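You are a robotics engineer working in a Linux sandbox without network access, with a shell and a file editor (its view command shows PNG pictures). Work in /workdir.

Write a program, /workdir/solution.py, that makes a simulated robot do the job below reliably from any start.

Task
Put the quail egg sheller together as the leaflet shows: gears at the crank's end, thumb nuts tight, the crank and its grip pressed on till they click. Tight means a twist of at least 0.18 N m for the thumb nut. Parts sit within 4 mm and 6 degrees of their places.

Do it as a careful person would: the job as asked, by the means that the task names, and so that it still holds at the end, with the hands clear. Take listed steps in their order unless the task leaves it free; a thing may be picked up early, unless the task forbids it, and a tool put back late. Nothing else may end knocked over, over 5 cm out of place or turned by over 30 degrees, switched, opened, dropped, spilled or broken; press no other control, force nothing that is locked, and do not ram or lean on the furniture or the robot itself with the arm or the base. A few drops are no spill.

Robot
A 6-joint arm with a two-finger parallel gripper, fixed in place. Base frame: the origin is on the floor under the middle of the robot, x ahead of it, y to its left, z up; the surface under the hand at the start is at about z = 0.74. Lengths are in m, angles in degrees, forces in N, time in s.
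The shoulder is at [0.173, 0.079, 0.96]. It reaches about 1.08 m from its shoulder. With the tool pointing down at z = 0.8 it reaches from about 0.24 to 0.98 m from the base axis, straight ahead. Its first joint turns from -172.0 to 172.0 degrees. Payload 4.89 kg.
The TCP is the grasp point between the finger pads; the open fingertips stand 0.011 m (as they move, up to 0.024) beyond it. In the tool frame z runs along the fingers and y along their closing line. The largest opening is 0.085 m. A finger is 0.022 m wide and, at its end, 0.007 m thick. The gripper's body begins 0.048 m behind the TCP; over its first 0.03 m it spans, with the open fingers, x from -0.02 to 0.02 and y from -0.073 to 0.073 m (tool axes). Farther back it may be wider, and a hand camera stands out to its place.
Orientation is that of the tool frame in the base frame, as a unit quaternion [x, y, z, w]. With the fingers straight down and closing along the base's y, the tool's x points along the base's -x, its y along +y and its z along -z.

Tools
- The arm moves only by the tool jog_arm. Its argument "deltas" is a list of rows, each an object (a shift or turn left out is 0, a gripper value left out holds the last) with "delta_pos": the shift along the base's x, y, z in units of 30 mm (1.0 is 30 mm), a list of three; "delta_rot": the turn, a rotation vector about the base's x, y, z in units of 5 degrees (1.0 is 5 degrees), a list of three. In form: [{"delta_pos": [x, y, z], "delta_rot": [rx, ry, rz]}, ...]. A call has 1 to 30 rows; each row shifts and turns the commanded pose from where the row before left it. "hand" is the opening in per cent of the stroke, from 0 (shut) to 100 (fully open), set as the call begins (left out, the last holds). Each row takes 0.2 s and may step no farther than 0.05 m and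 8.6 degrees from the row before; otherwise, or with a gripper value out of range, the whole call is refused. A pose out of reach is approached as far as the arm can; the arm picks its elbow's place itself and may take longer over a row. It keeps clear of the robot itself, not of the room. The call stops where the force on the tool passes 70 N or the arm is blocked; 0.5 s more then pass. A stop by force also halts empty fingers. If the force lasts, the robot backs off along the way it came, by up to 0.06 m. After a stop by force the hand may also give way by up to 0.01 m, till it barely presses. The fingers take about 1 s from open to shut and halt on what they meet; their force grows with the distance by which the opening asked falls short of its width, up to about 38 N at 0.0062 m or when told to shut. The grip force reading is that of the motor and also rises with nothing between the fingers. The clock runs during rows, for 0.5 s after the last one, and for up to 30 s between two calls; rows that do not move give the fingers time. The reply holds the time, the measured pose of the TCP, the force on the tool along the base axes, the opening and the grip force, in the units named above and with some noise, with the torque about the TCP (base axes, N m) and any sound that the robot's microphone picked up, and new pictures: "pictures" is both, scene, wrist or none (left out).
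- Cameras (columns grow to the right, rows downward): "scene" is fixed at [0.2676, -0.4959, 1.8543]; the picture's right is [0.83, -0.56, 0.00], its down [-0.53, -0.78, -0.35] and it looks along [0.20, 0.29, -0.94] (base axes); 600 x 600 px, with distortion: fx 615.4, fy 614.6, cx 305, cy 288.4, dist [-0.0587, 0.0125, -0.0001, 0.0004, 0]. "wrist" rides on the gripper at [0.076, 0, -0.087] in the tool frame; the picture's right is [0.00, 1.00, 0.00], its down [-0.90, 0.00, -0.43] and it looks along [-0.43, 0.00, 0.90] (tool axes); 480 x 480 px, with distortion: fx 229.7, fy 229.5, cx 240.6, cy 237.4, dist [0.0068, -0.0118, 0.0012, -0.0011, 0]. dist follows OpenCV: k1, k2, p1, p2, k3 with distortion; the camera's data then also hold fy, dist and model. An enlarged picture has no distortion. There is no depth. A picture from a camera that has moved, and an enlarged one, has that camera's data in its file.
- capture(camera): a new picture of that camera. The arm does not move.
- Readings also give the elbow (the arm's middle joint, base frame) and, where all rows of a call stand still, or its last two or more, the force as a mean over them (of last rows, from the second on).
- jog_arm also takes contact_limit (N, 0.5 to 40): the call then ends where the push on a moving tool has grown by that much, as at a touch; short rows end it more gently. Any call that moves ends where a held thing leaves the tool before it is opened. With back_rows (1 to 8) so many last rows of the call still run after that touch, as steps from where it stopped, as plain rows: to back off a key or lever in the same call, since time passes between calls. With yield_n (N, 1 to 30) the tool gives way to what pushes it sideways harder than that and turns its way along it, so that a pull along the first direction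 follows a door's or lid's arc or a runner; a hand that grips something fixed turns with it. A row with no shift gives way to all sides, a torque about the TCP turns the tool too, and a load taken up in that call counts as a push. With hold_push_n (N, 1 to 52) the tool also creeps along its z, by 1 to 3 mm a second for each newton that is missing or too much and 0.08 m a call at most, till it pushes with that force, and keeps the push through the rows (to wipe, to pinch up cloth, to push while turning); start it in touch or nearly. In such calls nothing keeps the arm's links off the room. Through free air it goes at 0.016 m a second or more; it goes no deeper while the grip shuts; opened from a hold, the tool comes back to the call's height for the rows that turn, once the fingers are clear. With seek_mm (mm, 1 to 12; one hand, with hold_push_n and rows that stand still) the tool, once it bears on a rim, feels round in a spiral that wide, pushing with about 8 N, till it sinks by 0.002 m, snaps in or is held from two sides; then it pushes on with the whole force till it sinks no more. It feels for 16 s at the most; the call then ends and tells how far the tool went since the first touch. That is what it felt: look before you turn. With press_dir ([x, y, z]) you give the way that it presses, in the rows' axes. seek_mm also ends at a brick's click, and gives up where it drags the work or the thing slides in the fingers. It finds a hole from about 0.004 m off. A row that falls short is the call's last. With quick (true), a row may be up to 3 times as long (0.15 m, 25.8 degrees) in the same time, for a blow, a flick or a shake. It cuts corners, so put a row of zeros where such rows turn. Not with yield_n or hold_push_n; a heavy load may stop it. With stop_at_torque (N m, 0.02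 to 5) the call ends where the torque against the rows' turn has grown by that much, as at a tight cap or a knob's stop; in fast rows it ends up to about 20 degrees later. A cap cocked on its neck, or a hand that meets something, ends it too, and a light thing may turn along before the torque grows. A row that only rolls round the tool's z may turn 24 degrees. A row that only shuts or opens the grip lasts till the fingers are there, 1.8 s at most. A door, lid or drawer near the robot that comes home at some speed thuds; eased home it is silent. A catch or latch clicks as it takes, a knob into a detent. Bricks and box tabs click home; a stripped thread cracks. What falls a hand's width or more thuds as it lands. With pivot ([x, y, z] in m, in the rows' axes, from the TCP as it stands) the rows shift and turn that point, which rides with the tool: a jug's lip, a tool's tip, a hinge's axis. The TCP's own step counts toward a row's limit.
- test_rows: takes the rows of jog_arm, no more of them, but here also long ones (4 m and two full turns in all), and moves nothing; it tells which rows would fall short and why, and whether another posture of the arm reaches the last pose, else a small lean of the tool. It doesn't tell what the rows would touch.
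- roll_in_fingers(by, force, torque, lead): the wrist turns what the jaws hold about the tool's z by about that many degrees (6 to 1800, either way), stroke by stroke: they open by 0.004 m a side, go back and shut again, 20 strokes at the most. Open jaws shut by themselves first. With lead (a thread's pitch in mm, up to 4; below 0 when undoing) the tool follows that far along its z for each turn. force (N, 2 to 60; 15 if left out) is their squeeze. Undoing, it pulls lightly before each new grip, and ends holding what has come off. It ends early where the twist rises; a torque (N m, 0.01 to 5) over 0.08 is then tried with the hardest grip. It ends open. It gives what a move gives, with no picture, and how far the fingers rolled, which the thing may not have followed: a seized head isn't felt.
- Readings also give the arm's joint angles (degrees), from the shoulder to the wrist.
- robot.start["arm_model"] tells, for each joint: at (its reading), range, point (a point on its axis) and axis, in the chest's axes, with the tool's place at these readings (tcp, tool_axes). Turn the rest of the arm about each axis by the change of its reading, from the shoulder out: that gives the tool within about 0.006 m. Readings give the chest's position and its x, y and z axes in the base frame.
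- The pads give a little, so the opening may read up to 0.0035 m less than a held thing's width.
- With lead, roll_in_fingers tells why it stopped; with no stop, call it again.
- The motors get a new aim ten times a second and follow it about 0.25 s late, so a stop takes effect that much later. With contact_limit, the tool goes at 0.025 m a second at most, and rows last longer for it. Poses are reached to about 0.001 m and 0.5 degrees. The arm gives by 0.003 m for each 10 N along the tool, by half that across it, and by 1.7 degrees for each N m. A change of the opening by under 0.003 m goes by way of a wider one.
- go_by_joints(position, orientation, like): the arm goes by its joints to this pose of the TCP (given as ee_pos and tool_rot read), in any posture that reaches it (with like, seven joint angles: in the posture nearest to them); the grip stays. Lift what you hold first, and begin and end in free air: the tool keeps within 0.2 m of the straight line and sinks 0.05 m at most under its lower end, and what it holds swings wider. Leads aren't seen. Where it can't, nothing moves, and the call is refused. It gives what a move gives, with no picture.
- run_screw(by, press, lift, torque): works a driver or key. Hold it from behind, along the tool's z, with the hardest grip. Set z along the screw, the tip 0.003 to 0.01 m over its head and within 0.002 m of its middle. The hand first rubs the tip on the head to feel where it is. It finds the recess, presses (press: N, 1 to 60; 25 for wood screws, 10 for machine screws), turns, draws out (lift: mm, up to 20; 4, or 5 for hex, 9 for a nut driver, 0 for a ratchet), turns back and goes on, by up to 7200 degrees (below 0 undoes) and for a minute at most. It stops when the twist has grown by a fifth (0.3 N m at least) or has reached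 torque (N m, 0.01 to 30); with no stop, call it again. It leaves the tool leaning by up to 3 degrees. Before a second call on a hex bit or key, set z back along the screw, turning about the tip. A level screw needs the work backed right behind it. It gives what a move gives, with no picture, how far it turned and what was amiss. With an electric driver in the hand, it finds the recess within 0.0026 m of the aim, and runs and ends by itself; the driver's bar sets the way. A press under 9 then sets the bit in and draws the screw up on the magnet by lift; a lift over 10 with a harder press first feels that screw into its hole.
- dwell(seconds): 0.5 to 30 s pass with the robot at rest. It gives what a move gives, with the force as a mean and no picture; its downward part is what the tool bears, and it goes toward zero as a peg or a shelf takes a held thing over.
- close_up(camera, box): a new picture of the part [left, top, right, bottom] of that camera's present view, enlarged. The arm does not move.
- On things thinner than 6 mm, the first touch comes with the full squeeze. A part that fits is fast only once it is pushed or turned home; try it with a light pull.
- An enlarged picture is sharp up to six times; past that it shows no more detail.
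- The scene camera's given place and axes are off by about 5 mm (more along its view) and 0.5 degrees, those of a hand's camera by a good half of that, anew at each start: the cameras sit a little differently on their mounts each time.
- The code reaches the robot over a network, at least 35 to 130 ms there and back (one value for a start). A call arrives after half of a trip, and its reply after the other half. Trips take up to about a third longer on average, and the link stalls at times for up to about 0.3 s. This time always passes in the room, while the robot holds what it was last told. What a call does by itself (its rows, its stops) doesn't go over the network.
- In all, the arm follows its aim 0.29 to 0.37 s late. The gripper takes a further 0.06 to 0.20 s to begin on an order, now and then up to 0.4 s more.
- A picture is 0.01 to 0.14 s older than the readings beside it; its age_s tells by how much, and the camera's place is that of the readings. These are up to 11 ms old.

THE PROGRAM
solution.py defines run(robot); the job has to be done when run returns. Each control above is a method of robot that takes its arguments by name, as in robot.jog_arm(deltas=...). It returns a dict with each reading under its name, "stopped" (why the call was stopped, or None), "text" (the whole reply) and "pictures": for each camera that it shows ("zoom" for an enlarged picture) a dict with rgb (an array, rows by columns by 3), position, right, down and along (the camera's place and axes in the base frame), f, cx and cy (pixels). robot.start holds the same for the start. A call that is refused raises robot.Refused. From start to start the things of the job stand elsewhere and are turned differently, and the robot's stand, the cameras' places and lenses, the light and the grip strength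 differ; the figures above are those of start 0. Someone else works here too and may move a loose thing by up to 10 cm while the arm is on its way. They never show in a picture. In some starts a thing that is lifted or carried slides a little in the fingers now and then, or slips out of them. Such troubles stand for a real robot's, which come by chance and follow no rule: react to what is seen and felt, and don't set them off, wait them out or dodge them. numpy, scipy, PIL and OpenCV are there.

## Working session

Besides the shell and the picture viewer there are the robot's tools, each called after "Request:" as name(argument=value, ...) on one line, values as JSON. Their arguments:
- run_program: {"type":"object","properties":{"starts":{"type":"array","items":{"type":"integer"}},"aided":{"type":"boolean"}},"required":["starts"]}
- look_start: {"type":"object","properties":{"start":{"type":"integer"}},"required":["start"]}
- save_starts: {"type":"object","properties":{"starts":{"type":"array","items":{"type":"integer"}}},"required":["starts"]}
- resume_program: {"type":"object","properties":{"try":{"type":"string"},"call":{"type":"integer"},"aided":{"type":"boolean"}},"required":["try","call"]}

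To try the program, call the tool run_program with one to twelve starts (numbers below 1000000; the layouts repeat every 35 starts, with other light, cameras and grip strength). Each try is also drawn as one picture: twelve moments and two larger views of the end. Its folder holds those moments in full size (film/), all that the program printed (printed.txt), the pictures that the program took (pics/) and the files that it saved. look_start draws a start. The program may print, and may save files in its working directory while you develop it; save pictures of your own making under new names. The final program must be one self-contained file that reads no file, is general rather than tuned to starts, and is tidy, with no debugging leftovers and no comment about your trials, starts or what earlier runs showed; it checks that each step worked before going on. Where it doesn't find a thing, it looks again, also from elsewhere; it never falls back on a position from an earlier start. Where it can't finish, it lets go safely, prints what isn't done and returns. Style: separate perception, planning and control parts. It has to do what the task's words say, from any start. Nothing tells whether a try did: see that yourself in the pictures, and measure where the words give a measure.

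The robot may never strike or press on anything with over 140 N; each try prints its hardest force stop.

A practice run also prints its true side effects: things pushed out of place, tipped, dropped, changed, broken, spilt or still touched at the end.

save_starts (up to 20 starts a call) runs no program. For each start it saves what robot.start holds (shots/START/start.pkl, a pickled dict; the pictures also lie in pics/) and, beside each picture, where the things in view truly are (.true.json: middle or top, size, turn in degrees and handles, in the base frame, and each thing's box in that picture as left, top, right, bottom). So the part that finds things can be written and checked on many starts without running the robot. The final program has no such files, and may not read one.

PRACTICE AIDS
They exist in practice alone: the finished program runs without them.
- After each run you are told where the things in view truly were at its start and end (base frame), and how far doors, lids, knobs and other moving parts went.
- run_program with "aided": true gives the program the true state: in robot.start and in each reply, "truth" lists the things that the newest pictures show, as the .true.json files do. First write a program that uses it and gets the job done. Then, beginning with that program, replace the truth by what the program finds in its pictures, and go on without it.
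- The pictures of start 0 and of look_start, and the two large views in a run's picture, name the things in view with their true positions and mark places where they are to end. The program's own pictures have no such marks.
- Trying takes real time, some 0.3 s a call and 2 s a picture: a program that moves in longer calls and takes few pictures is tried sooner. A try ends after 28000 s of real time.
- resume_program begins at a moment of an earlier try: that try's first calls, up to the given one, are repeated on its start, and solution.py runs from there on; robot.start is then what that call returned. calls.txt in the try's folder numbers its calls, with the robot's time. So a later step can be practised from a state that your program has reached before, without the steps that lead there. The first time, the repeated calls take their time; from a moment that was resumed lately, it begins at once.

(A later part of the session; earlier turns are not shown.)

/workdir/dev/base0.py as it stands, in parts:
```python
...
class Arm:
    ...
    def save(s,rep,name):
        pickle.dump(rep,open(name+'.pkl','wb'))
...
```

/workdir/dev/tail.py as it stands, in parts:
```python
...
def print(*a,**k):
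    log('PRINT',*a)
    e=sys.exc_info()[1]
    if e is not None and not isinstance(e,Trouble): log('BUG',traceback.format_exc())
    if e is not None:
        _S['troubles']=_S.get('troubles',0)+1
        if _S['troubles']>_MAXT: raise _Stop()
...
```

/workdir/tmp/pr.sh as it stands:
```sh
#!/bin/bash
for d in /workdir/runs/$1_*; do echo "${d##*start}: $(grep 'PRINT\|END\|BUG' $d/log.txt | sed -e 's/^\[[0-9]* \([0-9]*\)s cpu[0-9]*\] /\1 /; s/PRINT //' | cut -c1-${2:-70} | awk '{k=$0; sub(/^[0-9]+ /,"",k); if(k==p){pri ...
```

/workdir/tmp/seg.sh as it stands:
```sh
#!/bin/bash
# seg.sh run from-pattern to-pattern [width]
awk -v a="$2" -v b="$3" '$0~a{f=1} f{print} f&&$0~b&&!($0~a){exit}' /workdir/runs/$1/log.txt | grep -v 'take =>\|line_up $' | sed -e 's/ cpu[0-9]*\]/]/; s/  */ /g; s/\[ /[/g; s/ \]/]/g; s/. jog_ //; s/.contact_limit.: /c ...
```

Request:
run_program(starts=[0,1,2,3,7,16,17,20,21,23,25,34], aided=true)

```text
start 0: the program ran to its end; ended at 1234 s after 512 calls; force stops 0; side effects: sh nut1 is still touched; picture: runs/015_start0/film.png
truly, at the start (base frame, m): sheller frame middle [0.553, -0.17, 0.797], turned -137.0 degrees; rubber roller middle [0.42, 0.149, 0.771], turned -90.0 degrees; rubber roller middle [0.47, 0.15, 0.771], turned -90.0 degrees; feed spiral middle [0.524, 0.15, 0.771], turned -90.0 degrees; shell pan middle [0.775, 0.145, 0.749], turned 99.0 degrees; side pane middle [0.64, 0.149, 0.79], turned -90.0 degrees; side pane middle [0.672, 0.149, 0.79], turned -90.0 degrees; red sheller cover middle [0.635, -0.475, 0.762], turned -90.0 degrees; white hopper middle [0.506, -0.381, 0.771], turned 110.0 degrees; hopper stopper middle [0.534, -0.486, 0.763], turned 77.0 degrees; blue egg catcher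 middle [0.542, -0.649, 0.759], turned 16.0 degrees; worm shaft middle [0.55, -0.573, 0.81], turned -90.0 degrees; thumb nut middle [0.39, -0.404, 0.75], turned -25.0 degrees; thumb nut middle [0.438, -0.44, 0.758], turned -90.0 degrees; crank middle [0.468, -0.491, 0.762], turned -90.0 degrees; red crank grip middle [0.39, -0.466, 0.753], turned 94.0 degrees
truly, at the end (base frame, m): sheller frame middle [0.553, -0.17, 0.797], turned -137.0 degrees; side pane middle [0.508, -0.154, 0.794], turned -137.0 degrees; red sheller cover middle [0.529, -0.192, 0.847], turned -137.0 degrees; white hopper middle [0.516, -0.196, 0.854], turned 144.0 degrees; hopper stopper middle [0.515, -0.197, 0.881], turned 110.0 degrees; blue egg catcher middle [0.633, -0.092, 0.773], turned 107.0 degrees; worm shaft middle [0.437, -0.235, 0.814], turned -69.0 degrees; thumb nut middle [0.499, -0.276, 0.848], turned -80.0 degrees; thumb nut middle [0.575, -0.093, 0.848], turned -79.0 degrees; crank middle [0.425, -0.246, 0.875], turned -137.0 degrees; red crank grip middle [0.41, -0.26, 0.885], turned 172.0 degrees; roller board middle [0.542, 0.149, 0.758], turned -90.0 degrees; sheller leaflet middle [0.858, -0.238, 0.873], turned -95.0 degrees; crank board middle [0.551, -0.475, 0.756], turned -90.0 degrees

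start 1: the program ran to its end; ended at 1321 s after 558 calls; force stops 0; side effects: none; picture: runs/015_start1/film.png
truly, at the start (base frame, m): sheller frame middle [0.628, -0.133, 0.797], turned -93.0 degrees; rubber roller middle [0.441, -0.101, 0.751], turned -76.0 degrees; rubber roller middle [0.527, 0.181, 0.771], turned -90.0 degrees; feed spiral middle [0.581, 0.181, 0.771], turned -90.0 degrees; shell pan middle [0.644, 0.18, 0.759], turned -90.0 degrees; side pane middle [0.697, 0.179, 0.79], turned -90.0 degrees; side pane middle [0.729, 0.179, 0.79], turned -90.0 degrees; red sheller cover middle [0.685, -0.425, 0.762], turned -90.0 degrees; white hopper middle [0.583, -0.463, 0.771], turned 20.0 degrees; hopper stopper middle [0.489, -0.61, 0.753], turned -164.0 degrees; blue egg catcher middle [0.453, -0.444, 0.769], turned -13.0 degrees; worm shaft middle [0.6, -0.523, 0.81], turned -90.0 degrees; thumb nut middle [0.5, -0.354, 0.758], turned 121.0 degrees; thumb nut middle [0.417, -0.387, 0.748], turned 21.0 degrees; crank middle [0.518, -0.442, 0.762], turned -90.0 degrees; red crank grip middle [0.413, -0.53, 0.753], turned -90.0 degrees
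truly, at the end (base frame, m): sheller frame middle [0.628, -0.133, 0.797], turned -93.0 degrees; side pane middle [0.585, -0.153, 0.794], turned 87.0 degrees; red sheller cover middle [0.627, -0.165, 0.847], turned -93.0 degrees; white hopper middle [0.62, -0.176, 0.854], turned -12.0 degrees; hopper stopper middle [0.62, -0.177, 0.881], turned -131.0 degrees; blue egg catcher middle [0.635, -0.022, 0.773], turned 111.0 degrees; worm shaft middle [0.59, -0.259, 0.814], turned -73.0 degrees; thumb nut middle [0.662, -0.248, 0.848], turned 102.0 degrees; thumb nut middle [0.592, -0.063, 0.848], turned 115.0 degrees; crank middle [0.589, -0.276, 0.875], turned -94.0 degrees; red crank grip middle [0.588, -0.296, 0.885], turned -128.0 degrees; sheller leaflet middle [0.869, -0.108, 0.873], turned -90.0 degrees; crank board middle [0.6, -0.425, 0.756], turned -90.0 degrees

start 2: the program ran to its end; ended at 1289 s after 554 calls; force stops 0; side effects: none; picture: runs/015_start2/film.png
truly, at the start (base frame, m): sheller frame middle [0.528, -0.069, 0.797], turned -90.0 degrees; rubber roller middle [0.37, 0.242, 0.771], turned -93.0 degrees; rubber roller middle [0.42, 0.24, 0.771], turned -93.0 degrees; feed spiral middle [0.713, 0.262, 0.753], turned 96.0 degrees; shell pan middle [0.537, 0.233, 0.759], turned -93.0 degrees; side pane middle [0.59, 0.23, 0.79], turned -93.0 degrees; side pane middle [0.622, 0.229, 0.79], turned -93.0 degrees; red sheller cover middle [0.585, -0.375, 0.762], turned -90.0 degrees; white hopper middle [0.332, -0.466, 0.766], turned 100.0 degrees; hopper stopper middle [0.376, -0.561, 0.753], turned -57.0 degrees; blue egg catcher middle [0.334, -0.135, 0.759], turned -55.0 degrees; worm shaft middle [0.5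, -0.473, 0.81], turned -90.0 degrees; thumb nut middle [0.402, -0.185, 0.748], turned -75.0 degrees; thumb nut middle [0.334, -0.341, 0.753], turned 84.0 degrees; crank middle [0.418, -0.391, 0.762], turned -90.0 degrees; red crank grip middle [0.324, -0.393, 0.753], turned -116.0 degrees
truly, at the end (base frame, m): sheller frame middle [0.527, -0.069, 0.797], turned -90.0 degrees; side pane middle [0.484, -0.09, 0.794], turned 90.0 degrees; red sheller cover middle [0.528, -0.101, 0.847], turned -90.0 degrees; white hopper middle [0.522, -0.113, 0.854], turned 92.0 degrees; hopper stopper middle [0.522, -0.113, 0.881], turned -23.0 degrees; blue egg catcher middle [0.527, 0.042, 0.773], turned 62.0 degrees; worm shaft middle [0.497, -0.198, 0.814], turned -69.0 degrees; thumb nut middle [0.568, -0.181, 0.848], turned -93.0 degrees; thumb nut middle [0.487, 0.0, 0.848], turned 32.0 degrees; crank middle [0.496, -0.215, 0.874], turned -90.0 degrees; red crank grip middle [0.496, -0.235, 0.884], turned -162.0 degrees; sheller leaflet middle [0.78, -0.149, 0.873], turned -89.0 degrees; crank board middle [0.5, -0.375, 0.756], turned -90.0 degrees

start 3: the program ran to its end; ended at 1268 s after 542 calls; force stops 0; side effects: none; picture: runs/015_start3/film.png
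truly, at the start (base frame, m): sheller frame middle [0.606, -0.129, 0.797], turned -12.0 degrees; rubber roller middle [0.483, 0.135, 0.771], turned -91.0 degrees; rubber roller middle [0.43, 0.173, 0.751], turned -86.0 degrees; feed spiral middle [0.587, 0.133, 0.771], turned -91.0 degrees; shell pan middle [0.65, 0.13, 0.759], turned -91.0 degrees; side pane middle [0.703, 0.129, 0.79], turned -91.0 degrees; side pane middle [0.735, 0.129, 0.79], turned -91.0 degrees; red sheller cover middle [0.685, -0.475, 0.762], turned -90.0 degrees; white hopper middle [0.43, -0.307, 0.761], turned -93.0 degrees; hopper stopper middle [0.597, -0.296, 0.753], turned -59.0 degrees; blue egg catcher middle [0.536, -0.658, 0.759], turned -35.0 degrees; worm shaft middle [0.6, -0.573, 0.81], turned -90.0 degrees; thumb nut middle [0.516, -0.348, 0.758], turned 147.0 degrees; thumb nut middle [0.44, -0.437, 0.751], turned -40.0 degrees; crank middle [0.518, -0.491, 0.762], turned -90.0 degrees; red crank grip middle [0.427, -0.541, 0.753], turned -97.0 degrees
truly, at the end (base frame, m): sheller frame middle [0.606, -0.129, 0.797], turned -12.0 degrees; side pane middle [0.62, -0.176, 0.794], turned 168.0 degrees; red sheller cover middle [0.637, -0.135, 0.847], turned -11.0 degrees; white hopper middle [0.648, -0.144, 0.854], turned -66.0 degrees; hopper stopper middle [0.648, -0.145, 0.881], turned -47.0 degrees; blue egg catcher middle [0.497, -0.107, 0.773], turned 1.0 degrees; worm shaft middle [0.725, -0.186, 0.814], turned -52.0 degrees; thumb nut middle [0.531, -0.155, 0.848], turned 144.0 degrees; thumb nut middle [0.725, -0.113, 0.848], turned -69.0 degrees; crank middle [0.742, -0.189, 0.875], turned -12.0 degrees; red crank grip middle [0.761, -0.193, 0.885], turned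 -90.0 degrees; sheller leaflet middle [0.903, -0.215, 0.873], turned -83.0 degrees; crank board middle [0.6, -0.475, 0.756], turned -90.0 degrees

start 7: the program ran to its end; ended at 1478 s after 661 calls; force stops 0; side effects: sh nut1 is still touched; picture: runs/015_start7/film.png
truly, at the start (base frame, m): sheller frame middle [0.684, -0.23, 0.797], turned -91.0 degrees; rubber roller middle [0.516, 0.061, 0.771], turned -84.0 degrees; rubber roller middle [0.566, 0.067, 0.771], turned -84.0 degrees; feed spiral middle [0.62, 0.073, 0.771], turned -84.0 degrees; shell pan middle [0.682, 0.079, 0.759], turned -84.0 degrees; side pane middle [0.735, 0.084, 0.79], turned -84.0 degrees; side pane middle [0.767, 0.088, 0.79], turned -84.0 degrees; red sheller cover middle [0.735, -0.525, 0.762], turned -90.0 degrees; white hopper middle [0.629, -0.523, 0.771], turned 69.0 degrees; hopper stopper middle [0.553, -0.331, 0.753], turned 31.0 degrees; blue egg catcher middle [0.531, -0.698, 0.759], turned -1.0 degrees; worm shaft middle [0.65, -0.623, 0.81], turned -90.0 degrees; thumb nut middle [0.489, -0.428, 0.75], turned 46.0 degrees; thumb nut middle [0.538, -0.49, 0.758], turned -90.0 degrees; crank middle [0.576, -0.597, 0.762], turned 175.0 degrees; red crank grip middle [0.49, -0.627, 0.753], turned -89.0 degrees
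truly, at the end (base frame, m): sheller frame middle [0.684, -0.23, 0.797], turned -91.0 degrees; rubber roller middle [0.695, -0.256, 0.788], turned -91.0 degrees; side pane middle [0.64, -0.25, 0.794], turned 88.0 degrees; red sheller cover middle [0.684, -0.263, 0.847], turned -91.0 degrees; white hopper middle [0.677, -0.275, 0.854], turned 45.0 degrees; hopper stopper middle [0.676, -0.275, 0.881], turned 50.0 degrees; blue egg catcher middle [0.687, -0.12, 0.773], turned -32.0 degrees; worm shaft middle [0.65, -0.358, 0.814], turned -67.0 degrees; thumb nut middle [0.721, -0.344, 0.848], turned -10.0 degrees; thumb nut middle [0.645, -0.161, 0.848], turned -98.0 degrees; crank middle [0.649, -0.376, 0.874], turned -93.0 degrees; red crank grip middle [0.648, -0.396, 0.884], turned -110.0 degrees; roller board middle [0.634, 0.073, 0.758], turned -84.0 degrees; sheller leaflet middle [0.947, -0.223, 0.873], turned -96.0 degrees; crank board middle [0.65, -0.525, 0.756], turned -90.0 degrees

start 16: the program ran to its end; ended at 1225 s after 488 calls; force stops 0; side effects: none; picture: runs/015_start16/film.png
truly, at the start (base frame, m): sheller frame middle [0.687, -0.177, 0.797], turned -90.0 degrees; rubber roller middle [0.513, 0.138, 0.771], turned -84.0 degrees; rubber roller middle [0.562, 0.143, 0.771], turned -84.0 degrees; feed spiral middle [0.616, 0.148, 0.771], turned -84.0 degrees; shell pan middle [0.679, 0.154, 0.759], turned -84.0 degrees; side pane middle [0.732, 0.159, 0.79], turned -84.0 degrees; side pane middle [0.763, 0.163, 0.79], turned -84.0 degrees; red sheller cover middle [0.735, -0.475, 0.762], turned -90.0 degrees; white hopper middle [0.495, -0.186, 0.761], turned -155.0 degrees; hopper stopper middle [0.484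, -0.303, 0.753], turned 45.0 degrees; blue egg catcher middle [0.627, -0.482, 0.769], turned -78.0 degrees; worm shaft middle [0.65, -0.573, 0.81], turned -90.0 degrees; thumb nut middle [0.569, -0.41, 0.758], turned -50.0 degrees; thumb nut middle [0.506, -0.426, 0.758], turned -19.0 degrees; crank middle [0.478, -0.494, 0.758], turned 171.0 degrees; red crank grip middle [0.459, -0.598, 0.753], turned 79.0 degrees
truly, at the end (base frame, m): sheller frame middle [0.686, -0.177, 0.797], turned -90.0 degrees; side pane middle [0.643, -0.199, 0.794], turned 90.0 degrees; red sheller cover middle [0.686, -0.208, 0.847], turned -90.0 degrees; white hopper middle [0.68, -0.22, 0.854], turned 171.0 degrees; hopper stopper middle [0.68, -0.22, 0.881], turned 58.0 degrees; blue egg catcher middle [0.685, -0.066, 0.773], turned -125.0 degrees; worm shaft middle [0.655, -0.304, 0.814], turned -74.0 degrees; thumb nut middle [0.646, -0.108, 0.848], turned -63.0 degrees; thumb nut middle [0.727, -0.289, 0.848], turned -25.0 degrees; crank middle [0.654, -0.321, 0.875], turned -90.0 degrees; red crank grip middle [0.654, -0.341, 0.885], turned 55.0 degrees; crank board middle [0.65, -0.475, 0.756], turned -90.0 degrees; sheller leaflet middle [0.948, -0.134, 0.873], turned -81.0 degrees

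start 17: the program ran to its end; ended at 1505 s after 656 calls; force stops 0; side effects: sh nut1 is still touched; picture: runs/015_start17/film.png
truly, at the start (base frame, m): sheller frame middle [0.618, -0.167, 0.797], turned -85.0 degrees; rubber roller middle [0.462, 0.162, 0.771], turned -90.0 degrees; rubber roller middle [0.512, 0.162, 0.771], turned -90.0 degrees; feed spiral middle [0.566, 0.162, 0.771], turned -90.0 degrees; shell pan middle [0.629, 0.162, 0.759], turned -90.0 degrees; side pane middle [0.682, 0.162, 0.79], turned -90.0 degrees; side pane middle [0.714, 0.162, 0.79], turned -90.0 degrees; red sheller cover middle [0.685, -0.475, 0.762], turned -90.0 degrees; white hopper middle [0.582, -0.408, 0.771], turned 9.0 degrees; hopper stopper middle [0.436, -0.553, 0.759], turned 6.0 degrees; blue egg catcher middle [0.434, -0.257, 0.759], turned -9.0 degrees; worm shaft middle [0.6, -0.573, 0.81], turned -90.0 degrees; thumb nut middle [0.423, -0.37, 0.748], turned 68.0 degrees; thumb nut middle [0.522, -0.456, 0.758], turned -100.0 degrees; crank middle [0.518, -0.579, 0.762], turned -79.0 degrees; red crank grip middle [0.425, -0.478, 0.749], turned 85.0 degrees
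truly, at the end (base frame, m): sheller frame middle [0.617, -0.167, 0.797], turned -85.0 degrees; rubber roller middle [0.632, -0.192, 0.788], turned -85.0 degrees; side pane middle [0.576, -0.193, 0.794], turned 95.0 degrees; red sheller cover middle [0.62, -0.2, 0.847], turned -85.0 degrees; white hopper middle [0.614, -0.213, 0.854], turned -5.0 degrees; hopper stopper middle [0.613, -0.213, 0.881], turned 37.0 degrees; blue egg catcher middle [0.607, -0.058, 0.773], turned -61.0 degrees; worm shaft middle [0.597, -0.298, 0.814], turned -65.0 degrees; thumb nut middle [0.667, -0.276, 0.848], turned -130.0 degrees; thumb nut middle [0.571, -0.103, 0.848], turned -95.0 degrees; crank middle [0.599, -0.315, 0.875], turned -84.0 degrees; red crank grip middle [0.601, -0.335, 0.885], turned -16.0 degrees; roller board middle [0.584, 0.161, 0.758], turned -90.0 degrees; sheller leaflet middle [0.901, -0.138, 0.873], turned -101.0 degrees; crank board middle [0.6, -0.475, 0.756], turned -90.0 degrees

start 20: the program ran to its end; ended at 1355 s after 541 calls; force stops 0; side effects: none; picture: runs/015_start20/film.png
truly, at the start (base frame, m): sheller frame middle [0.678, -0.226, 0.797], turned -87.0 degrees; rubber roller middle [0.52, 0.073, 0.771], turned -81.0 degrees; rubber roller middle [0.57, 0.081, 0.771], turned -81.0 degrees; feed spiral middle [0.623, 0.089, 0.771], turned -81.0 degrees; shell pan middle [0.685, 0.098, 0.759], turned -81.0 degrees; side pane middle [0.738, 0.107, 0.79], turned -81.0 degrees; side pane middle [0.769, 0.112, 0.79], turned -81.0 degrees; red sheller cover middle [0.735, -0.525, 0.762], turned -90.0 degrees; white hopper middle [0.515, -0.235, 0.761], turned 94.0 degrees; hopper stopper middle [0.672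, -0.701, 0.753], turned -47.0 degrees; blue egg catcher middle [0.561, -0.708, 0.759], turned 40.0 degrees; worm shaft middle [0.65, -0.623, 0.81], turned -90.0 degrees; thumb nut middle [0.566, -0.379, 0.748], turned 174.0 degrees; thumb nut middle [0.515, -0.413, 0.758], turned 95.0 degrees; crank middle [0.568, -0.541, 0.762], turned -90.0 degrees; red crank grip middle [0.477, -0.525, 0.749], turned -90.0 degrees
truly, at the end (base frame, m): sheller frame middle [0.677, -0.225, 0.797], turned -87.0 degrees; side pane middle [0.635, -0.25, 0.794], turned -87.0 degrees; red sheller cover middle [0.679, -0.257, 0.847], turned -87.0 degrees; white hopper middle [0.674, -0.269, 0.854], turned 54.0 degrees; hopper stopper middle [0.673, -0.268, 0.881], turned -33.0 degrees; blue egg catcher middle [0.672, -0.114, 0.773], turned 0.0 degrees; worm shaft middle [0.652, -0.355, 0.814], turned -86.0 degrees; thumb nut middle [0.634, -0.159, 0.848], turned -153.0 degrees; thumb nut middle [0.723, -0.336, 0.848], turned 72.0 degrees; crank middle [0.653, -0.371, 0.875], turned -88.0 degrees; red crank grip middle [0.654, -0.391, 0.885], turned -96.0 degrees; sheller leaflet middle [0.955, -0.183, 0.873], turned -89.0 degrees; crank board middle [0.65, -0.525, 0.756], turned -90.0 degrees; roller board middle [0.64, 0.091, 0.758], turned -81.0 degrees

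start 21: the program ran to its end; ended at 1433 s after 624 calls; force stops 0; side effects: sh nut1 is still touched; picture: runs/015_start21/film.png
truly, at the start (base frame, m): sheller frame middle [0.739, -0.184, 0.797], turned -92.0 degrees; rubber roller middle [0.561, 0.134, 0.771], turned -91.0 degrees; rubber roller middle [0.611, 0.133, 0.771], turned -91.0 degrees; feed spiral middle [0.665, 0.132, 0.771], turned -91.0 degrees; shell pan middle [0.728, 0.129, 0.759], turned -91.0 degrees; side pane middle [0.781, 0.128, 0.79], turned -91.0 degrees; side pane middle [0.813, 0.128, 0.79], turned -91.0 degrees; red sheller cover middle [0.785, -0.475, 0.762], turned -90.0 degrees; white hopper middle [0.681, -0.626, 0.762], turned 7.0 degrees; hopper stopper middle [0.576, -0.654, 0.753], turned 102.0 degrees; blue egg catcher middle [0.536, -0.543, 0.765], turned 174.0 degrees; worm shaft middle [0.7, -0.573, 0.81], turned -90.0 degrees; thumb nut middle [0.55, -0.27, 0.748], turned 154.0 degrees; thumb nut middle [0.588, -0.44, 0.758], turned -90.0 degrees; crank middle [0.618, -0.492, 0.762], turned -90.0 degrees; red crank grip middle [0.534, -0.468, 0.753], turned 113.0 degrees
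truly, at the end (base frame, m): sheller frame middle [0.739, -0.184, 0.797], turned -92.0 degrees; side pane middle [0.695, -0.204, 0.794], turned 88.0 degrees; red sheller cover middle [0.739, -0.216, 0.847], turned -91.0 degrees; white hopper middle [0.731, -0.228, 0.854], turned 5.0 degrees; hopper stopper middle [0.731, -0.228, 0.881], turned 133.0 degrees; blue egg catcher middle [0.743, -0.073, 0.773], turned 129.0 degrees; worm shaft middle [0.704, -0.312, 0.814], turned -64.0 degrees; thumb nut middle [0.776, -0.298, 0.848], turned 134.0 degrees; thumb nut middle [0.701, -0.114, 0.848], turned -79.0 degrees; crank middle [0.704, -0.329, 0.875], turned -92.0 degrees; red crank grip middle [0.703, -0.349, 0.885], turned 71.0 degrees; roller board middle [0.683, 0.13, 0.758], turned -91.0 degrees; sheller leaflet middle [1.008, -0.132, 0.873], turned -90.0 degrees; crank board middle [0.7, -0.475, 0.756], turned -90.0 degrees

start 23: the program ran to its end; ended at 1189 s after 487 calls; force stops 0; side effects: none; picture: runs/015_start23/film.png
truly, at the start (base frame, m): sheller frame middle [0.521, -0.169, 0.797], turned -88.0 degrees; rubber roller middle [0.37, 0.166, 0.771], turned -96.0 degrees; rubber roller middle [0.419, 0.16, 0.771], turned -96.0 degrees; feed spiral middle [0.473, 0.154, 0.771], turned -96.0 degrees; shell pan middle [0.535, 0.146, 0.759], turned -96.0 degrees; side pane middle [0.588, 0.14, 0.79], turned -96.0 degrees; side pane middle [0.62, 0.137, 0.79], turned -96.0 degrees; red sheller cover middle [0.585, -0.475, 0.762], turned -90.0 degrees; white hopper middle [0.336, -0.356, 0.766], turned -29.0 degrees; hopper stopper middle [0.638, -0.294, 0.753], turned 2.0 degrees; blue egg catcher middle [0.334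, -0.602, 0.765], turned 147.0 degrees; worm shaft middle [0.5, -0.573, 0.81], turned -90.0 degrees; thumb nut middle [0.34, -0.272, 0.748], turned -89.0 degrees; thumb nut middle [0.419, -0.431, 0.758], turned -86.0 degrees; crank middle [0.39, -0.486, 0.762], turned 11.0 degrees; red crank grip middle [0.336, -0.506, 0.753], turned 106.0 degrees
truly, at the end (base frame, m): sheller frame middle [0.52, -0.169, 0.797], turned -88.0 degrees; side pane middle [0.478, -0.192, 0.794], turned 92.0 degrees; red sheller cover middle [0.521, -0.201, 0.847], turned -88.0 degrees; white hopper middle [0.515, -0.213, 0.854], turned -31.0 degrees; hopper stopper middle [0.515, -0.214, 0.881], turned 20.0 degrees; blue egg catcher middle [0.515, -0.057, 0.773], turned 127.0 degrees; worm shaft middle [0.494, -0.299, 0.814], turned -68.0 degrees; thumb nut middle [0.565, -0.279, 0.848], turned -129.0 degrees; thumb nut middle [0.477, -0.102, 0.848], turned -84.0 degrees; crank middle [0.494, -0.316, 0.875], turned -88.0 degrees; red crank grip middle [0.495, -0.336, 0.885], turned 53.0 degrees; sheller leaflet middle [0.797, -0.199, 0.873], turned -89.0 degrees; crank board middle [0.5, -0.475, 0.756], turned -90.0 degrees

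start 25: the program ran to its end; ended at 1345 s after 503 calls; force stops 0; side effects: sh nut0 is still touched; picture: runs/015_start25/film.png
truly, at the start (base frame, m): sheller frame middle [0.608, -0.185, 0.797], turned 15.0 degrees; rubber roller middle [0.516, 0.092, 0.771], turned -94.0 degrees; rubber roller middle [0.566, 0.089, 0.771], turned -94.0 degrees; feed spiral middle [0.62, 0.086, 0.771], turned -94.0 degrees; shell pan middle [0.683, 0.08, 0.759], turned -94.0 degrees; side pane middle [0.736, 0.077, 0.79], turned -94.0 degrees; side pane middle [0.768, 0.075, 0.79], turned -94.0 degrees; red sheller cover middle [0.682, -0.469, 0.762], turned 92.0 degrees; white hopper middle [0.516, -0.329, 0.761], turned 92.0 degrees; hopper stopper middle [0.658, -0.703, 0.753], turned 64.0 degrees; blue egg catcher middle [0.543, -0.663, 0.766], turned -148.0 degrees; worm shaft middle [0.65, -0.623, 0.81], turned -90.0 degrees; thumb nut middle [0.576, -0.387, 0.75], turned -42.0 degrees; thumb nut middle [0.565, -0.475, 0.758], turned -179.0 degrees; crank middle [0.568, -0.542, 0.762], turned -90.0 degrees; red crank grip middle [0.489, -0.51, 0.753], turned -57.0 degrees
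truly, at the end (base frame, m): sheller frame middle [0.608, -0.185, 0.797], turned 15.0 degrees; side pane middle [0.617, -0.137, 0.794], turned -165.0 degrees; red sheller cover middle [0.638, -0.176, 0.847], turned 15.0 degrees; white hopper middle [0.652, -0.179, 0.854], turned 103.0 degrees; hopper stopper middle [0.651, -0.178, 0.881], turned 103.0 degrees; blue egg catcher middle [0.5, -0.213, 0.773], turned -74.0 degrees; worm shaft middle [0.74, -0.182, 0.814], turned -65.0 degrees; thumb nut middle [0.706, -0.117, 0.848], turned 177.0 degrees; thumb nut middle [0.552, -0.241, 0.848], turned 156.0 degrees; crank middle [0.756, -0.178, 0.875], turned 15.0 degrees; red crank grip middle [0.775, -0.173, 0.885], turned -7.0 degrees; roller board middle [0.637, 0.083, 0.758], turned -94.0 degrees; sheller leaflet middle [0.954, -0.213, 0.873], turned -91.0 degrees; crank board middle [0.65, -0.525, 0.756], turned -90.0 degrees

start 34: the program ran to its end; ended at 1417 s after 615 calls; force stops 0; side effects: none; picture: runs/015_start34/film.png
truly, at the start (base frame, m): sheller frame middle [0.65, -0.213, 0.797], turned 89.0 degrees; rubber roller middle [0.471, 0.081, 0.771], turned -90.0 degrees; rubber roller middle [0.521, 0.081, 0.771], turned -90.0 degrees; feed spiral middle [0.575, 0.08, 0.771], turned -90.0 degrees; shell pan middle [0.797, 0.102, 0.749], turned -88.0 degrees; side pane middle [0.691, 0.079, 0.79], turned -90.0 degrees; side pane middle [0.723, 0.079, 0.79], turned -90.0 degrees; red sheller cover middle [0.685, -0.525, 0.762], turned -90.0 degrees; white hopper middle [0.567, -0.413, 0.771], turned 120.0 degrees; hopper stopper middle [0.528, -0.321, 0.753], turned -64.0 degrees; blue egg catcher middle [0.573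, -0.541, 0.769], turned -13.0 degrees; worm shaft middle [0.6, -0.623, 0.81], turned -90.0 degrees; thumb nut middle [0.434, -0.449, 0.748], turned 8.0 degrees; thumb nut middle [0.488, -0.49, 0.758], turned -90.0 degrees; crank middle [0.495, -0.546, 0.762], turned -137.0 degrees; red crank grip middle [0.43, -0.645, 0.753], turned -101.0 degrees
truly, at the end (base frame, m): sheller frame middle [0.65, -0.213, 0.797], turned 89.0 degrees; side pane middle [0.607, -0.19, 0.794], turned 89.0 degrees; red sheller cover middle [0.65, -0.182, 0.847], turned 89.0 degrees; white hopper middle [0.657, -0.169, 0.854], turned 96.0 degrees; hopper stopper middle [0.657, -0.169, 0.881], turned -51.0 degrees; blue egg catcher middle [0.648, -0.324, 0.773], turned -63.0 degrees; worm shaft middle [0.683, -0.086, 0.814], turned 144.0 degrees; thumb nut middle [0.689, -0.282, 0.848], turned -123.0 degrees; thumb nut middle [0.611, -0.1, 0.848], turned -85.0 degrees; crank middle [0.684, -0.069, 0.875], turned 87.0 degrees; red crank grip middle [0.685, -0.049, 0.885], turned -153.0 degrees; sheller leaflet middle [0.907, -0.293, 0.873], turned -80.0 degrees; crank board middle [0.6, -0.525, 0.756], turned -90.0 degrees
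```

```bash
cd /workdir; tmp/pr.sh 015 | sed 's/| [0-9]* The sheller is put together. //'; for s in 0 7 25; do grep CURVE runs/015_start$s/log.txt | sed 's/.*CURVE //; s/tool //; s/t 0 yaw//;s/, /,/g' | tr '\n' ';'; echo; done; tail -4 runs/015_start0/log.txt | cut -c1-250
```

```text
0:  | 1220 JOB DONE | 1234 BUG Traceback (most recent call last): | 1234 END cpu 106 wall 2377 MB 322
1:  | 1321 JOB DONE | 1321 END cpu 127 wall 2568 MB 334
16:  | 1225 JOB DONE | 1225 END cpu 103 wall 2282 MB 328
17:  | 1488 JOB DONE | 1505 BUG Traceback (most recent call last): | 1505 END cpu 113 wall 3027 MB 327
2:  | 1288 JOB DONE | 1288 END cpu 122 wall 2407 MB 304
20:  | 1110 crank: it has slipped out of the fingers | 1355 JOB DONE | 1355 END cpu 126 wall 2557 MB 332
21:  | 471 first pane: it does not go in | 1417 JOB DONE | 1433 BUG Traceback (most recent call last): | 1433 END cpu 113 wall 2734 MB 320
23:  | 1189 JOB DONE | 1189 END cpu 103 wall 2275 MB 328
25:  | 1330 JOB DONE | 1345 BUG Traceback (most recent call last): | 1345 END cpu 112 wall 2604 MB 324
3:  | 1026 hopper: the hopper has been moved | 1268 JOB DONE | 1268 END cpu 114 wall 2530 MB 333
34:  | 557 first nut: it has slipped out of the fingers | 1139 shaft: it has slipped out of the fingers | 1417 JOB DONE | 1417 END cpu 141 wall 2726 MB 324
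7:  | 189 first roller: it has slipped out of the fingers | 341 spiral: the fingers met something on the way to the spiral | 405 spiral: it has slipped out of the fingers | 916 second nut: the nut has been moved | 1462 JOB DONE | 1478 BUG Traceback (most recent call last): | 1478 END cpu 135 wall 2908 MB 326



                                                                    ~^^^^^^^^^^
KeyError: 'ee_pos'

[512 1234s cpu106] END cpu 106 wall 2377 MB 322
```

```bash
cd /workdir && python tmp/st.py 015 | cut -c1-200; for d in runs/015_*; do echo "${d##*start} snaps: $(grep -c 'snap' $d/log.txt) rolls: $(grep -o 'fingers rolled: [0-9]*' $d/log.txt | awk '{printf $3" "}') push: $(grep -o "hold_push_n': [0-9]*\|seek_mm" $d/log.txt | awk '{printf $NF" "}') thud $(grep -c thud $d/log.txt)"; done
```

```text
catcher 1 2 1 0 1 1 1 0 1 1 1 1 | q>0.66 d<1.6 a<0.1
pan 2(0:16) 1(1:6) 1 4(17:27F) 4(17:29F) 3(17:27F) 2(17:6) 0 0 2(21:17) 1 -0 0 2 1 | q>0.58 d<1.5 a<0.7
roller 0 7 1(1:9) 6 0(16:8) 2(16:7) 1 7(17:7) 4 6 1 3 5(21:6) 5(21:16) 6 5(23:6) 2(25:8) 3 0(3:16) 6 5(34:6) 6(34:9) 4 7 | q>0.55 d<2.1 a<0.3
spiral 0 2 1 0(17:16) 0 0 2 0 0(25:6) 6 -0(34:6) 1 | q>0.57 d<1.1 a<0.2
pane 7 7 15 19 6 5 7(17:6) 0(17:24) 6 7 6(20:12) 1 81(21:30F) 0(21:6) 34(21:16) 30(21:8) 28 22 -0 13(25:6) 4(3:6) 32(3:8) 15 36(34:12) 6(7:9) 25(7:8) | q>0.50 d<1.8 a<0.4
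cover 1 0 1 0 0 0 0 0 0 0 0 6 | q>0.68 d<1.3 a<0.3
nut 6 6 -1 6 -0 0 7 6 6 6 6 1 6 6 6 5 6 6 6 6 6 7 6 6 1 1 6(34:8) 6(34:8) 7(7:10) 6(7:11) | q>0.73 d<1.1 a<0.1
shaft 0 0 0 0 10 11 11 0 0 0 10 10 | q>0.71 d<1.4 a<0.4
hopper -0 0 0 0 0 0 0 0 0 0 -0 0 | q>0.31 d<2.0 a<1.6
crank 5 4 4 5 4 4 12 5 4 9 4 4 | q>0.44 d<1.8 a<2.1
stopper 0 0 0 0 0 0 0 0 0 0 0 1 | q>0.55 d<1.5 a<0.2
grip 4 4 5 1 4 4 0 4 5 13 4 13 14 3 | q>0.00 d<1.7 a<0.7
17 pan q0.75 [-1 0 0] r[-2 3 0] e1.4; grip q0.78 [0 -1 2] r[0 7 0] e1.4
20 grip q0.89 [0 0 3] r[0 8 0] e2.8
21 pan q0.74 [1 0 2] r[-1 4 0] e2.2; roller q0.62 [1 0 2] r[0 2 0] e2.1; pane q0.55 [-3 0 0] r[0 0 0] e3.1; pane q0.61 [-1 0 0] r[0 0 0] e4.1
23 catcher q0.71 [0 1 -1] r[-3 0 0] e0.5; pane q0.63 [-1 -1 0] r[0 0 0] e10.1; hopper q0.90 [0 0 5] r[0 0 0] e1.0; crank q0.82 [0 0 12] r[0 14 0] e0.4
34 pan q0.69 [1 -1 5] r[2 0 0] e1.3; pane q0.92 [0 0 0] r[0 0 0] e8.7; shaft q0.74 [-4 -2 7] r[1 -8 -1] e0.7
7 spiral q0.60 [0 0 3] r[0 -1 0] e0.6; pane q0.83 [1 0 0] r[0 0 0] e4.2; cover q0.80 [0 0 4] r[0 3 0] e0.4; shaft q0.76 [0 0 8] r[0 0 0] e0.4
0 snaps: 2 rolls: 1070 900 206 0 1070 900 201 0  push: 8 8  thud 0
1 snaps: 2 rolls: 1070 900 202 0 1070 900 202 0  push: 8 8  thud 0
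16 snaps: 2 rolls: 1070 900 212 0 1060 900 225 0  push: 8 8  thud 0
17 snaps: 2 rolls: 1060 900 397 1 1070 900 214 1  push: 8 8  thud 0
2 snaps: 2 rolls: 1070 900 201 0 1070 900 201 0  push: 8 8  thud 0
20 snaps: 2 rolls: 1060 900 224 44 0 1070 900 199 0  push: 8 8  thud 0
21 snaps: 2 rolls: 1070 900 200 0 1070 900 232 0  push: 8 14 seek_mm 8  thud 0
23 snaps: 2 rolls: 1070 900 227 0 1070 900 201 0  push: 8 8  thud 0
25 snaps: 2 rolls: 1060 900 254 430 1 1060 900 388 0  push: 8 8  thud 0
3 snaps: 2 rolls: 1060 900 228 0 1070 900 202 0  push: 8 8  thud 0
34 snaps: 2 rolls: 1070 900 202 0 1060 900 202 0  push: 8 8  thud 1
7 snaps: 2 rolls: 1060 900 251 0 1060 900 230 0  push: 8 8  thud 0
```

```bash
cd /workdir && python -c "
from PIL import Image
im=Image.open('runs/015_start23/film.png'); print(im.size); im.thumbnail((1400,1400)); im.save('tmp/m.png')"
```

```text
(1280, 1000)
```

View /workdir/tmp/m.png

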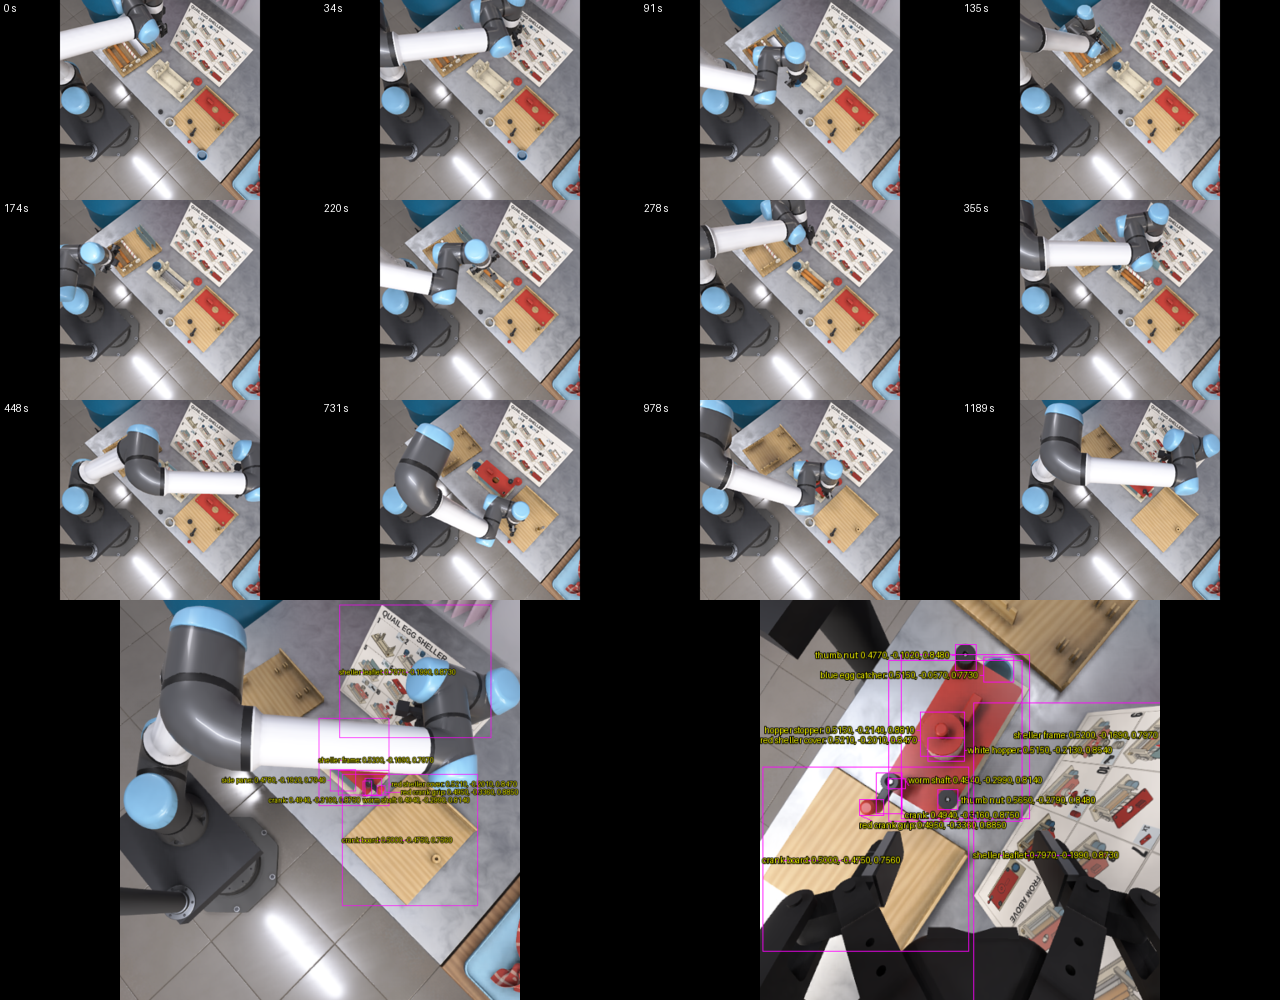

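```bash
cd /workdir && grep -h " roll " runs/015_start25/log.txt | sed -e 's/ cpu[0-9]*\]/]/; s/  */ /g; s/{.*}//' | cut -c1-200; echo; tmp/seg.sh 015_start17 '= pan' '= first roller' 170 | grep -v '^\[[0-9]* [0-9]*s\] [0-9]' | head -40; tmp/seg.sh 015_start17 '= pan' '= first roller' 130 | grep -A16 -m1 'lower to'
```

```text
[288 610s] . roll 0  -> [ 551.4 -241.1 874.6] F [-0.1 0. -0.1] T [-0.02, 0.02, 0.0] gap 41.0 j149.2 fingers rolled: 1060.0 | strokes: 7
[289 672s] . roll 0  -> [ 551.9 -241.6 872.5] F [0.1 0. 0. ] T [-0.03, 0.01, 0.01] gap 41.0 j148.9 fingers rolled: 900.0 | strokes: 6
[290 720s] . roll 0  -> [ 552.3 -241.2 871.8] F [-0. 0.1 -0.1] T [0.01, 0.04, 0.0] gap 41.0 j-12.7 fingers rolled: 254.0 | strokes: 5 | stopped: the twist at the wrist rose to the torque asked for
[291 780s] . roll 0  -> [ 552.2 -240.8 871.8] F [-0. 0.1 -0. ] T [0.02, 0.01, -0.03] gap 41.0 j85.7 fingers rolled: 430.0 | strokes: 8 | stopped: the twist at the wrist rose to the torque asked for
[292 792s] . roll 0  -> [ 552.1 -240.9 871.9] F [ 0.1 -0. -0.2] T [0.02, 0.02, -0.01] gap 41.0 j90.6 fingers rolled: 1.0 | strokes: 2 | stopped: the twist at the wrist rose to the torque asked for
[322 910s] . roll 0  -> [ 706.3 -116.9 872.8] F [ 0.1 0.2 -0.2] T [-0.02, 0.0, 0.0] gap 41.5 j153.0 fingers rolled: 1060.0 | strokes: 7
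[323 972s] . roll 0  -> [ 706.3 -117.3 870.5] F [-0. -0.1 0.1] T [-0.01, -0.02, 0.03] gap 41.5 j152.0 fingers rolled: 900.0 | strokes: 6
[324 1048s] . roll 0  -> [ 706. -117.1 869.9] F [0.1 0.1 0.1] T [0.03, -0.01, -0.06] gap 41.1 j52.3 fingers rolled: 388.0 | strokes: 9 | stopped: the twist at the wrist rose to the torque asked for
[325 1060s] . roll 0  -> [ 706. -117.2 869.9] F [ 0. -0. 0.1] T [0.02, -0.01, -0.03] gap 41.1 j53.1 fingers rolled: 0.0 | strokes: 2 | stopped: the twist at the wrist rose to the torque asked for

[53 113s] do ======== pan
[59 120s] study => True pan q0.64 c[627.7 160.3 758.7] yaw 90.2 up[0. 0. 57.3] true-est [1.3 1.7 0.3] tilt 0 yaw -90.0
[59 120s] to_seat => width 2 gcost 3.2 [599.7 160.2 783.1] lean[0. 0.] yaw 90 open 12 rise 0 cost 2.5 -> [647.3 -186.9 786.7] lean[-0. -0.] yaw -85 open 14 rise 0 cost 2.
[69 145s] track_sheller => moved 0.2 frame q0.60 c[617.5 -167.6 799.9] yaw -84.6 up[0. 0. 57.3] true-est [0.5 0.6 -2.9] tilt 0 yaw -85.0
[71 147s] look_at_held => pan q0.75 change [-1.1 -0.5 0.5] r[-1.9 2.6 0.1] true-est [1.4 -0.1 -0.2] tilt 1 yaw 95.0
[71 147s] line_up => True seat change [0. -0.2 0.] r[-0. -0. -0.]
[71 147s] lower to [648.3 -183.9 786.3] ((81.3,4.5),-1.5,2.5)
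[98 194s] lower => False pan calls 27 off [0.6 -1. 4.2]
[103 203s] track_sheller => moved 0.2 frame q0.59 c[617.4 -167.8 799.9] yaw -84.6 up[0. 0. 57.3] true-est [0.6 0.8 -2.9] tilt 0 yaw -85.0
[105 206s] look_at_held => pan q0.76 change [0. 0.2 0.1] r[-0.2 0. -0.] true-est [1.2 0.4 0.8] tilt 2 yaw 95.0
[105 206s] line_up => True seat change [-0.1 -0. 0.] r[-0. 0. 0.]
[105 206s] lower to [648.2 -184. 786.3] ((81.3,4.5),-1.5,2.5)
[134 256s] lower => False pan calls 29 off [0.1 -1.5 3.6]
[139 265s] track_sheller => moved 0.2 frame q0.58 c[617.3 -167.7 799.9] yaw -84.7 up[0. 0. 57.3] true-est [0.7 0.7 -2.9] tilt 0 yaw -85.0
[141 267s] look_at_held => pan q0.76 change [-0. -0. -0.1] r[0.1 0.1 0.1] true-est [0.9 0. 0.2] tilt 2 yaw 95.0
[141 267s] line_up => True seat change [-0. -0. 0.] r[-0. 0. 0.]
[141 267s] lower to [648.1 -183.9 786.2] ((81.3,4.5),-1.5,2.5)
[168 316s] lower => False pan calls 27 off [-0.4 0.8 2.9]
[173 325s] track_sheller => moved 0.1 frame q0.59 c[617.2 -167.7 800.] yaw -84.7 up[0. 0. 57.3] true-est [0.8 0.7 -3.] tilt 0 yaw -85.0
[175 327s] look_at_held => pan q0.76 change [-0.1 0. 0.3] r[-0.6 -0.1 -0.1] true-est [1.3 0.1 0.6] tilt 2 yaw 96.0
[175 327s] line_up => True seat change [-0.1 -0. 0.] r[-0. -0. 0.]
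[175 327s] lower to [648.2 -183.8 786.2] ((81.3,4.5),-1.5,2.5)
[181 345s] lower => True pan calls 6 off [0.8 -1.2 2.3]
[189 356s] sits => True pan q0.61 off [0.8 0.1 0.6] r[-0.1 -0.2 -0.2] true-est [1.6 0.1 -0.1] tilt 0 yaw 95.0
[189 356s] do ======== first roller
[71 147s] lower to [648.3 -183.9 786.3] ((81.3,4.5),-1.5,2.5)
[72 150s] 4 [1. 2.4 0.] {cl6} -> [647.1 -184.7 893.9] F [-0.1 0.3 -1.] T [0.02,-0.02,0.01] gap 2.9 j55.7 
[73 156s] 30 [0.3 0.2 -86.] {cl2.2} -> [648.3 -184.6 808.1] F [-0.3 -0.8 -0.9] T [0.0,-0.04,0.02] gap 2.9 j55.9 
[74 160s] 22 [-0. 0.2 -23.3] {cl2.2} -> [648.9 -183.7 790.5] F [-0.4 0.2 -1.] T [0.07,-0.02,0.01] gap 2.9 j56.0 row 14: TOUCH
[75 162s] 4 [0. 0. -0.8] -> [648.9 -183.8 790.1] F [-0.3 -0.5 1.6] T [0.22,0.02,-0.02] gap 2.9 j55.9 
[76 163s] 2 [-0.5 -0.8 2.5] -> [648.3 -184.7 792.] F [0.4 -0.5 -1.4] T [0.01,0.0,0.0] gap 2.9 j55.9 
[77 164s] 13 [-0.1 -0. -7.3] {cl2.2} -> [648.3 -184.5 790.2] F [0.8 -0.1 -0.5] T [0.07,-0.01,0.02] gap 2.9 j55.9 row 5: TOUCH
[78 166s] 4 [0. 0. -0.8] -> [647.6 -185.3 790.5] F [-0.1 0.2 0.3] T [0.09,0.02,0.01] gap 2.9 j55.7 
[79 167s] 2 [1. 0.2 2.5] -> [648.9 -184.8 792.8] F [-0.1 -0.2 -0.5] T [-0.01,-0.01,0.03] gap 2.9 j55.9 
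[80 169s] 13 [-0.1 0. -7.6] {cl2.2} -> [648.9 -185. 790.3] F [0. -0.1 -0.6] T [0.02,-0.04,0.01] gap 2.9 j55.8 row 6: TOUCH
[81 170s] 4 [0. 0. -0.8] -> [648.9 -185.1 789.8] F [-0.3 -0.3 1.6] T [0.16,-0.02,-0.01] gap 2.9 j55.8 
[82 171s] 2 [-1.4 0.8 2.5] -> [647.9 -183.8 792.2] F [0.3 0.3 -1.1] T [0.01,-0.02,0.0] gap 2.9 j55.9 
[83 173s] 13 [-0.2 -0. -7.3] {cl2.2} -> [647.1 -183.4 789.9] F [-0.4 -0.1 0.1] T [0.07,-0.04,-0.01] gap 2.9 j55.8 row 5: TOUCH
[84 174s] 4 [0. 0. -0.8] -> [647.1 -183.4 789.9] F [0.1 -0.1 0.1] T [0.07,-0.03,-0.01] gap 2.9 j55.8 
[85 176s] 2 [1. -1.7 2.5] -> [648. -185.6 791.7] F [-0.8 0.9 -1.3] T [0.0,0.02,-0.01] gap 2.9 j55.9 
[86 177s] 12 [0.1 0. -7.] {cl2.2} -> [649. -185.4 791.6] F [0.2 0.1 -1.3] T [0.03,-0.03,-0.04] gap 2.9 j56.0 row 3: TOUCH
[87 178s] 4 [0. 0. -0.8] -> [648.6 -185.5 791.5] F [0.3 2.4 -0.6] T [0.09,-0.02,-0.01] gap 2.9 j55.9 
```

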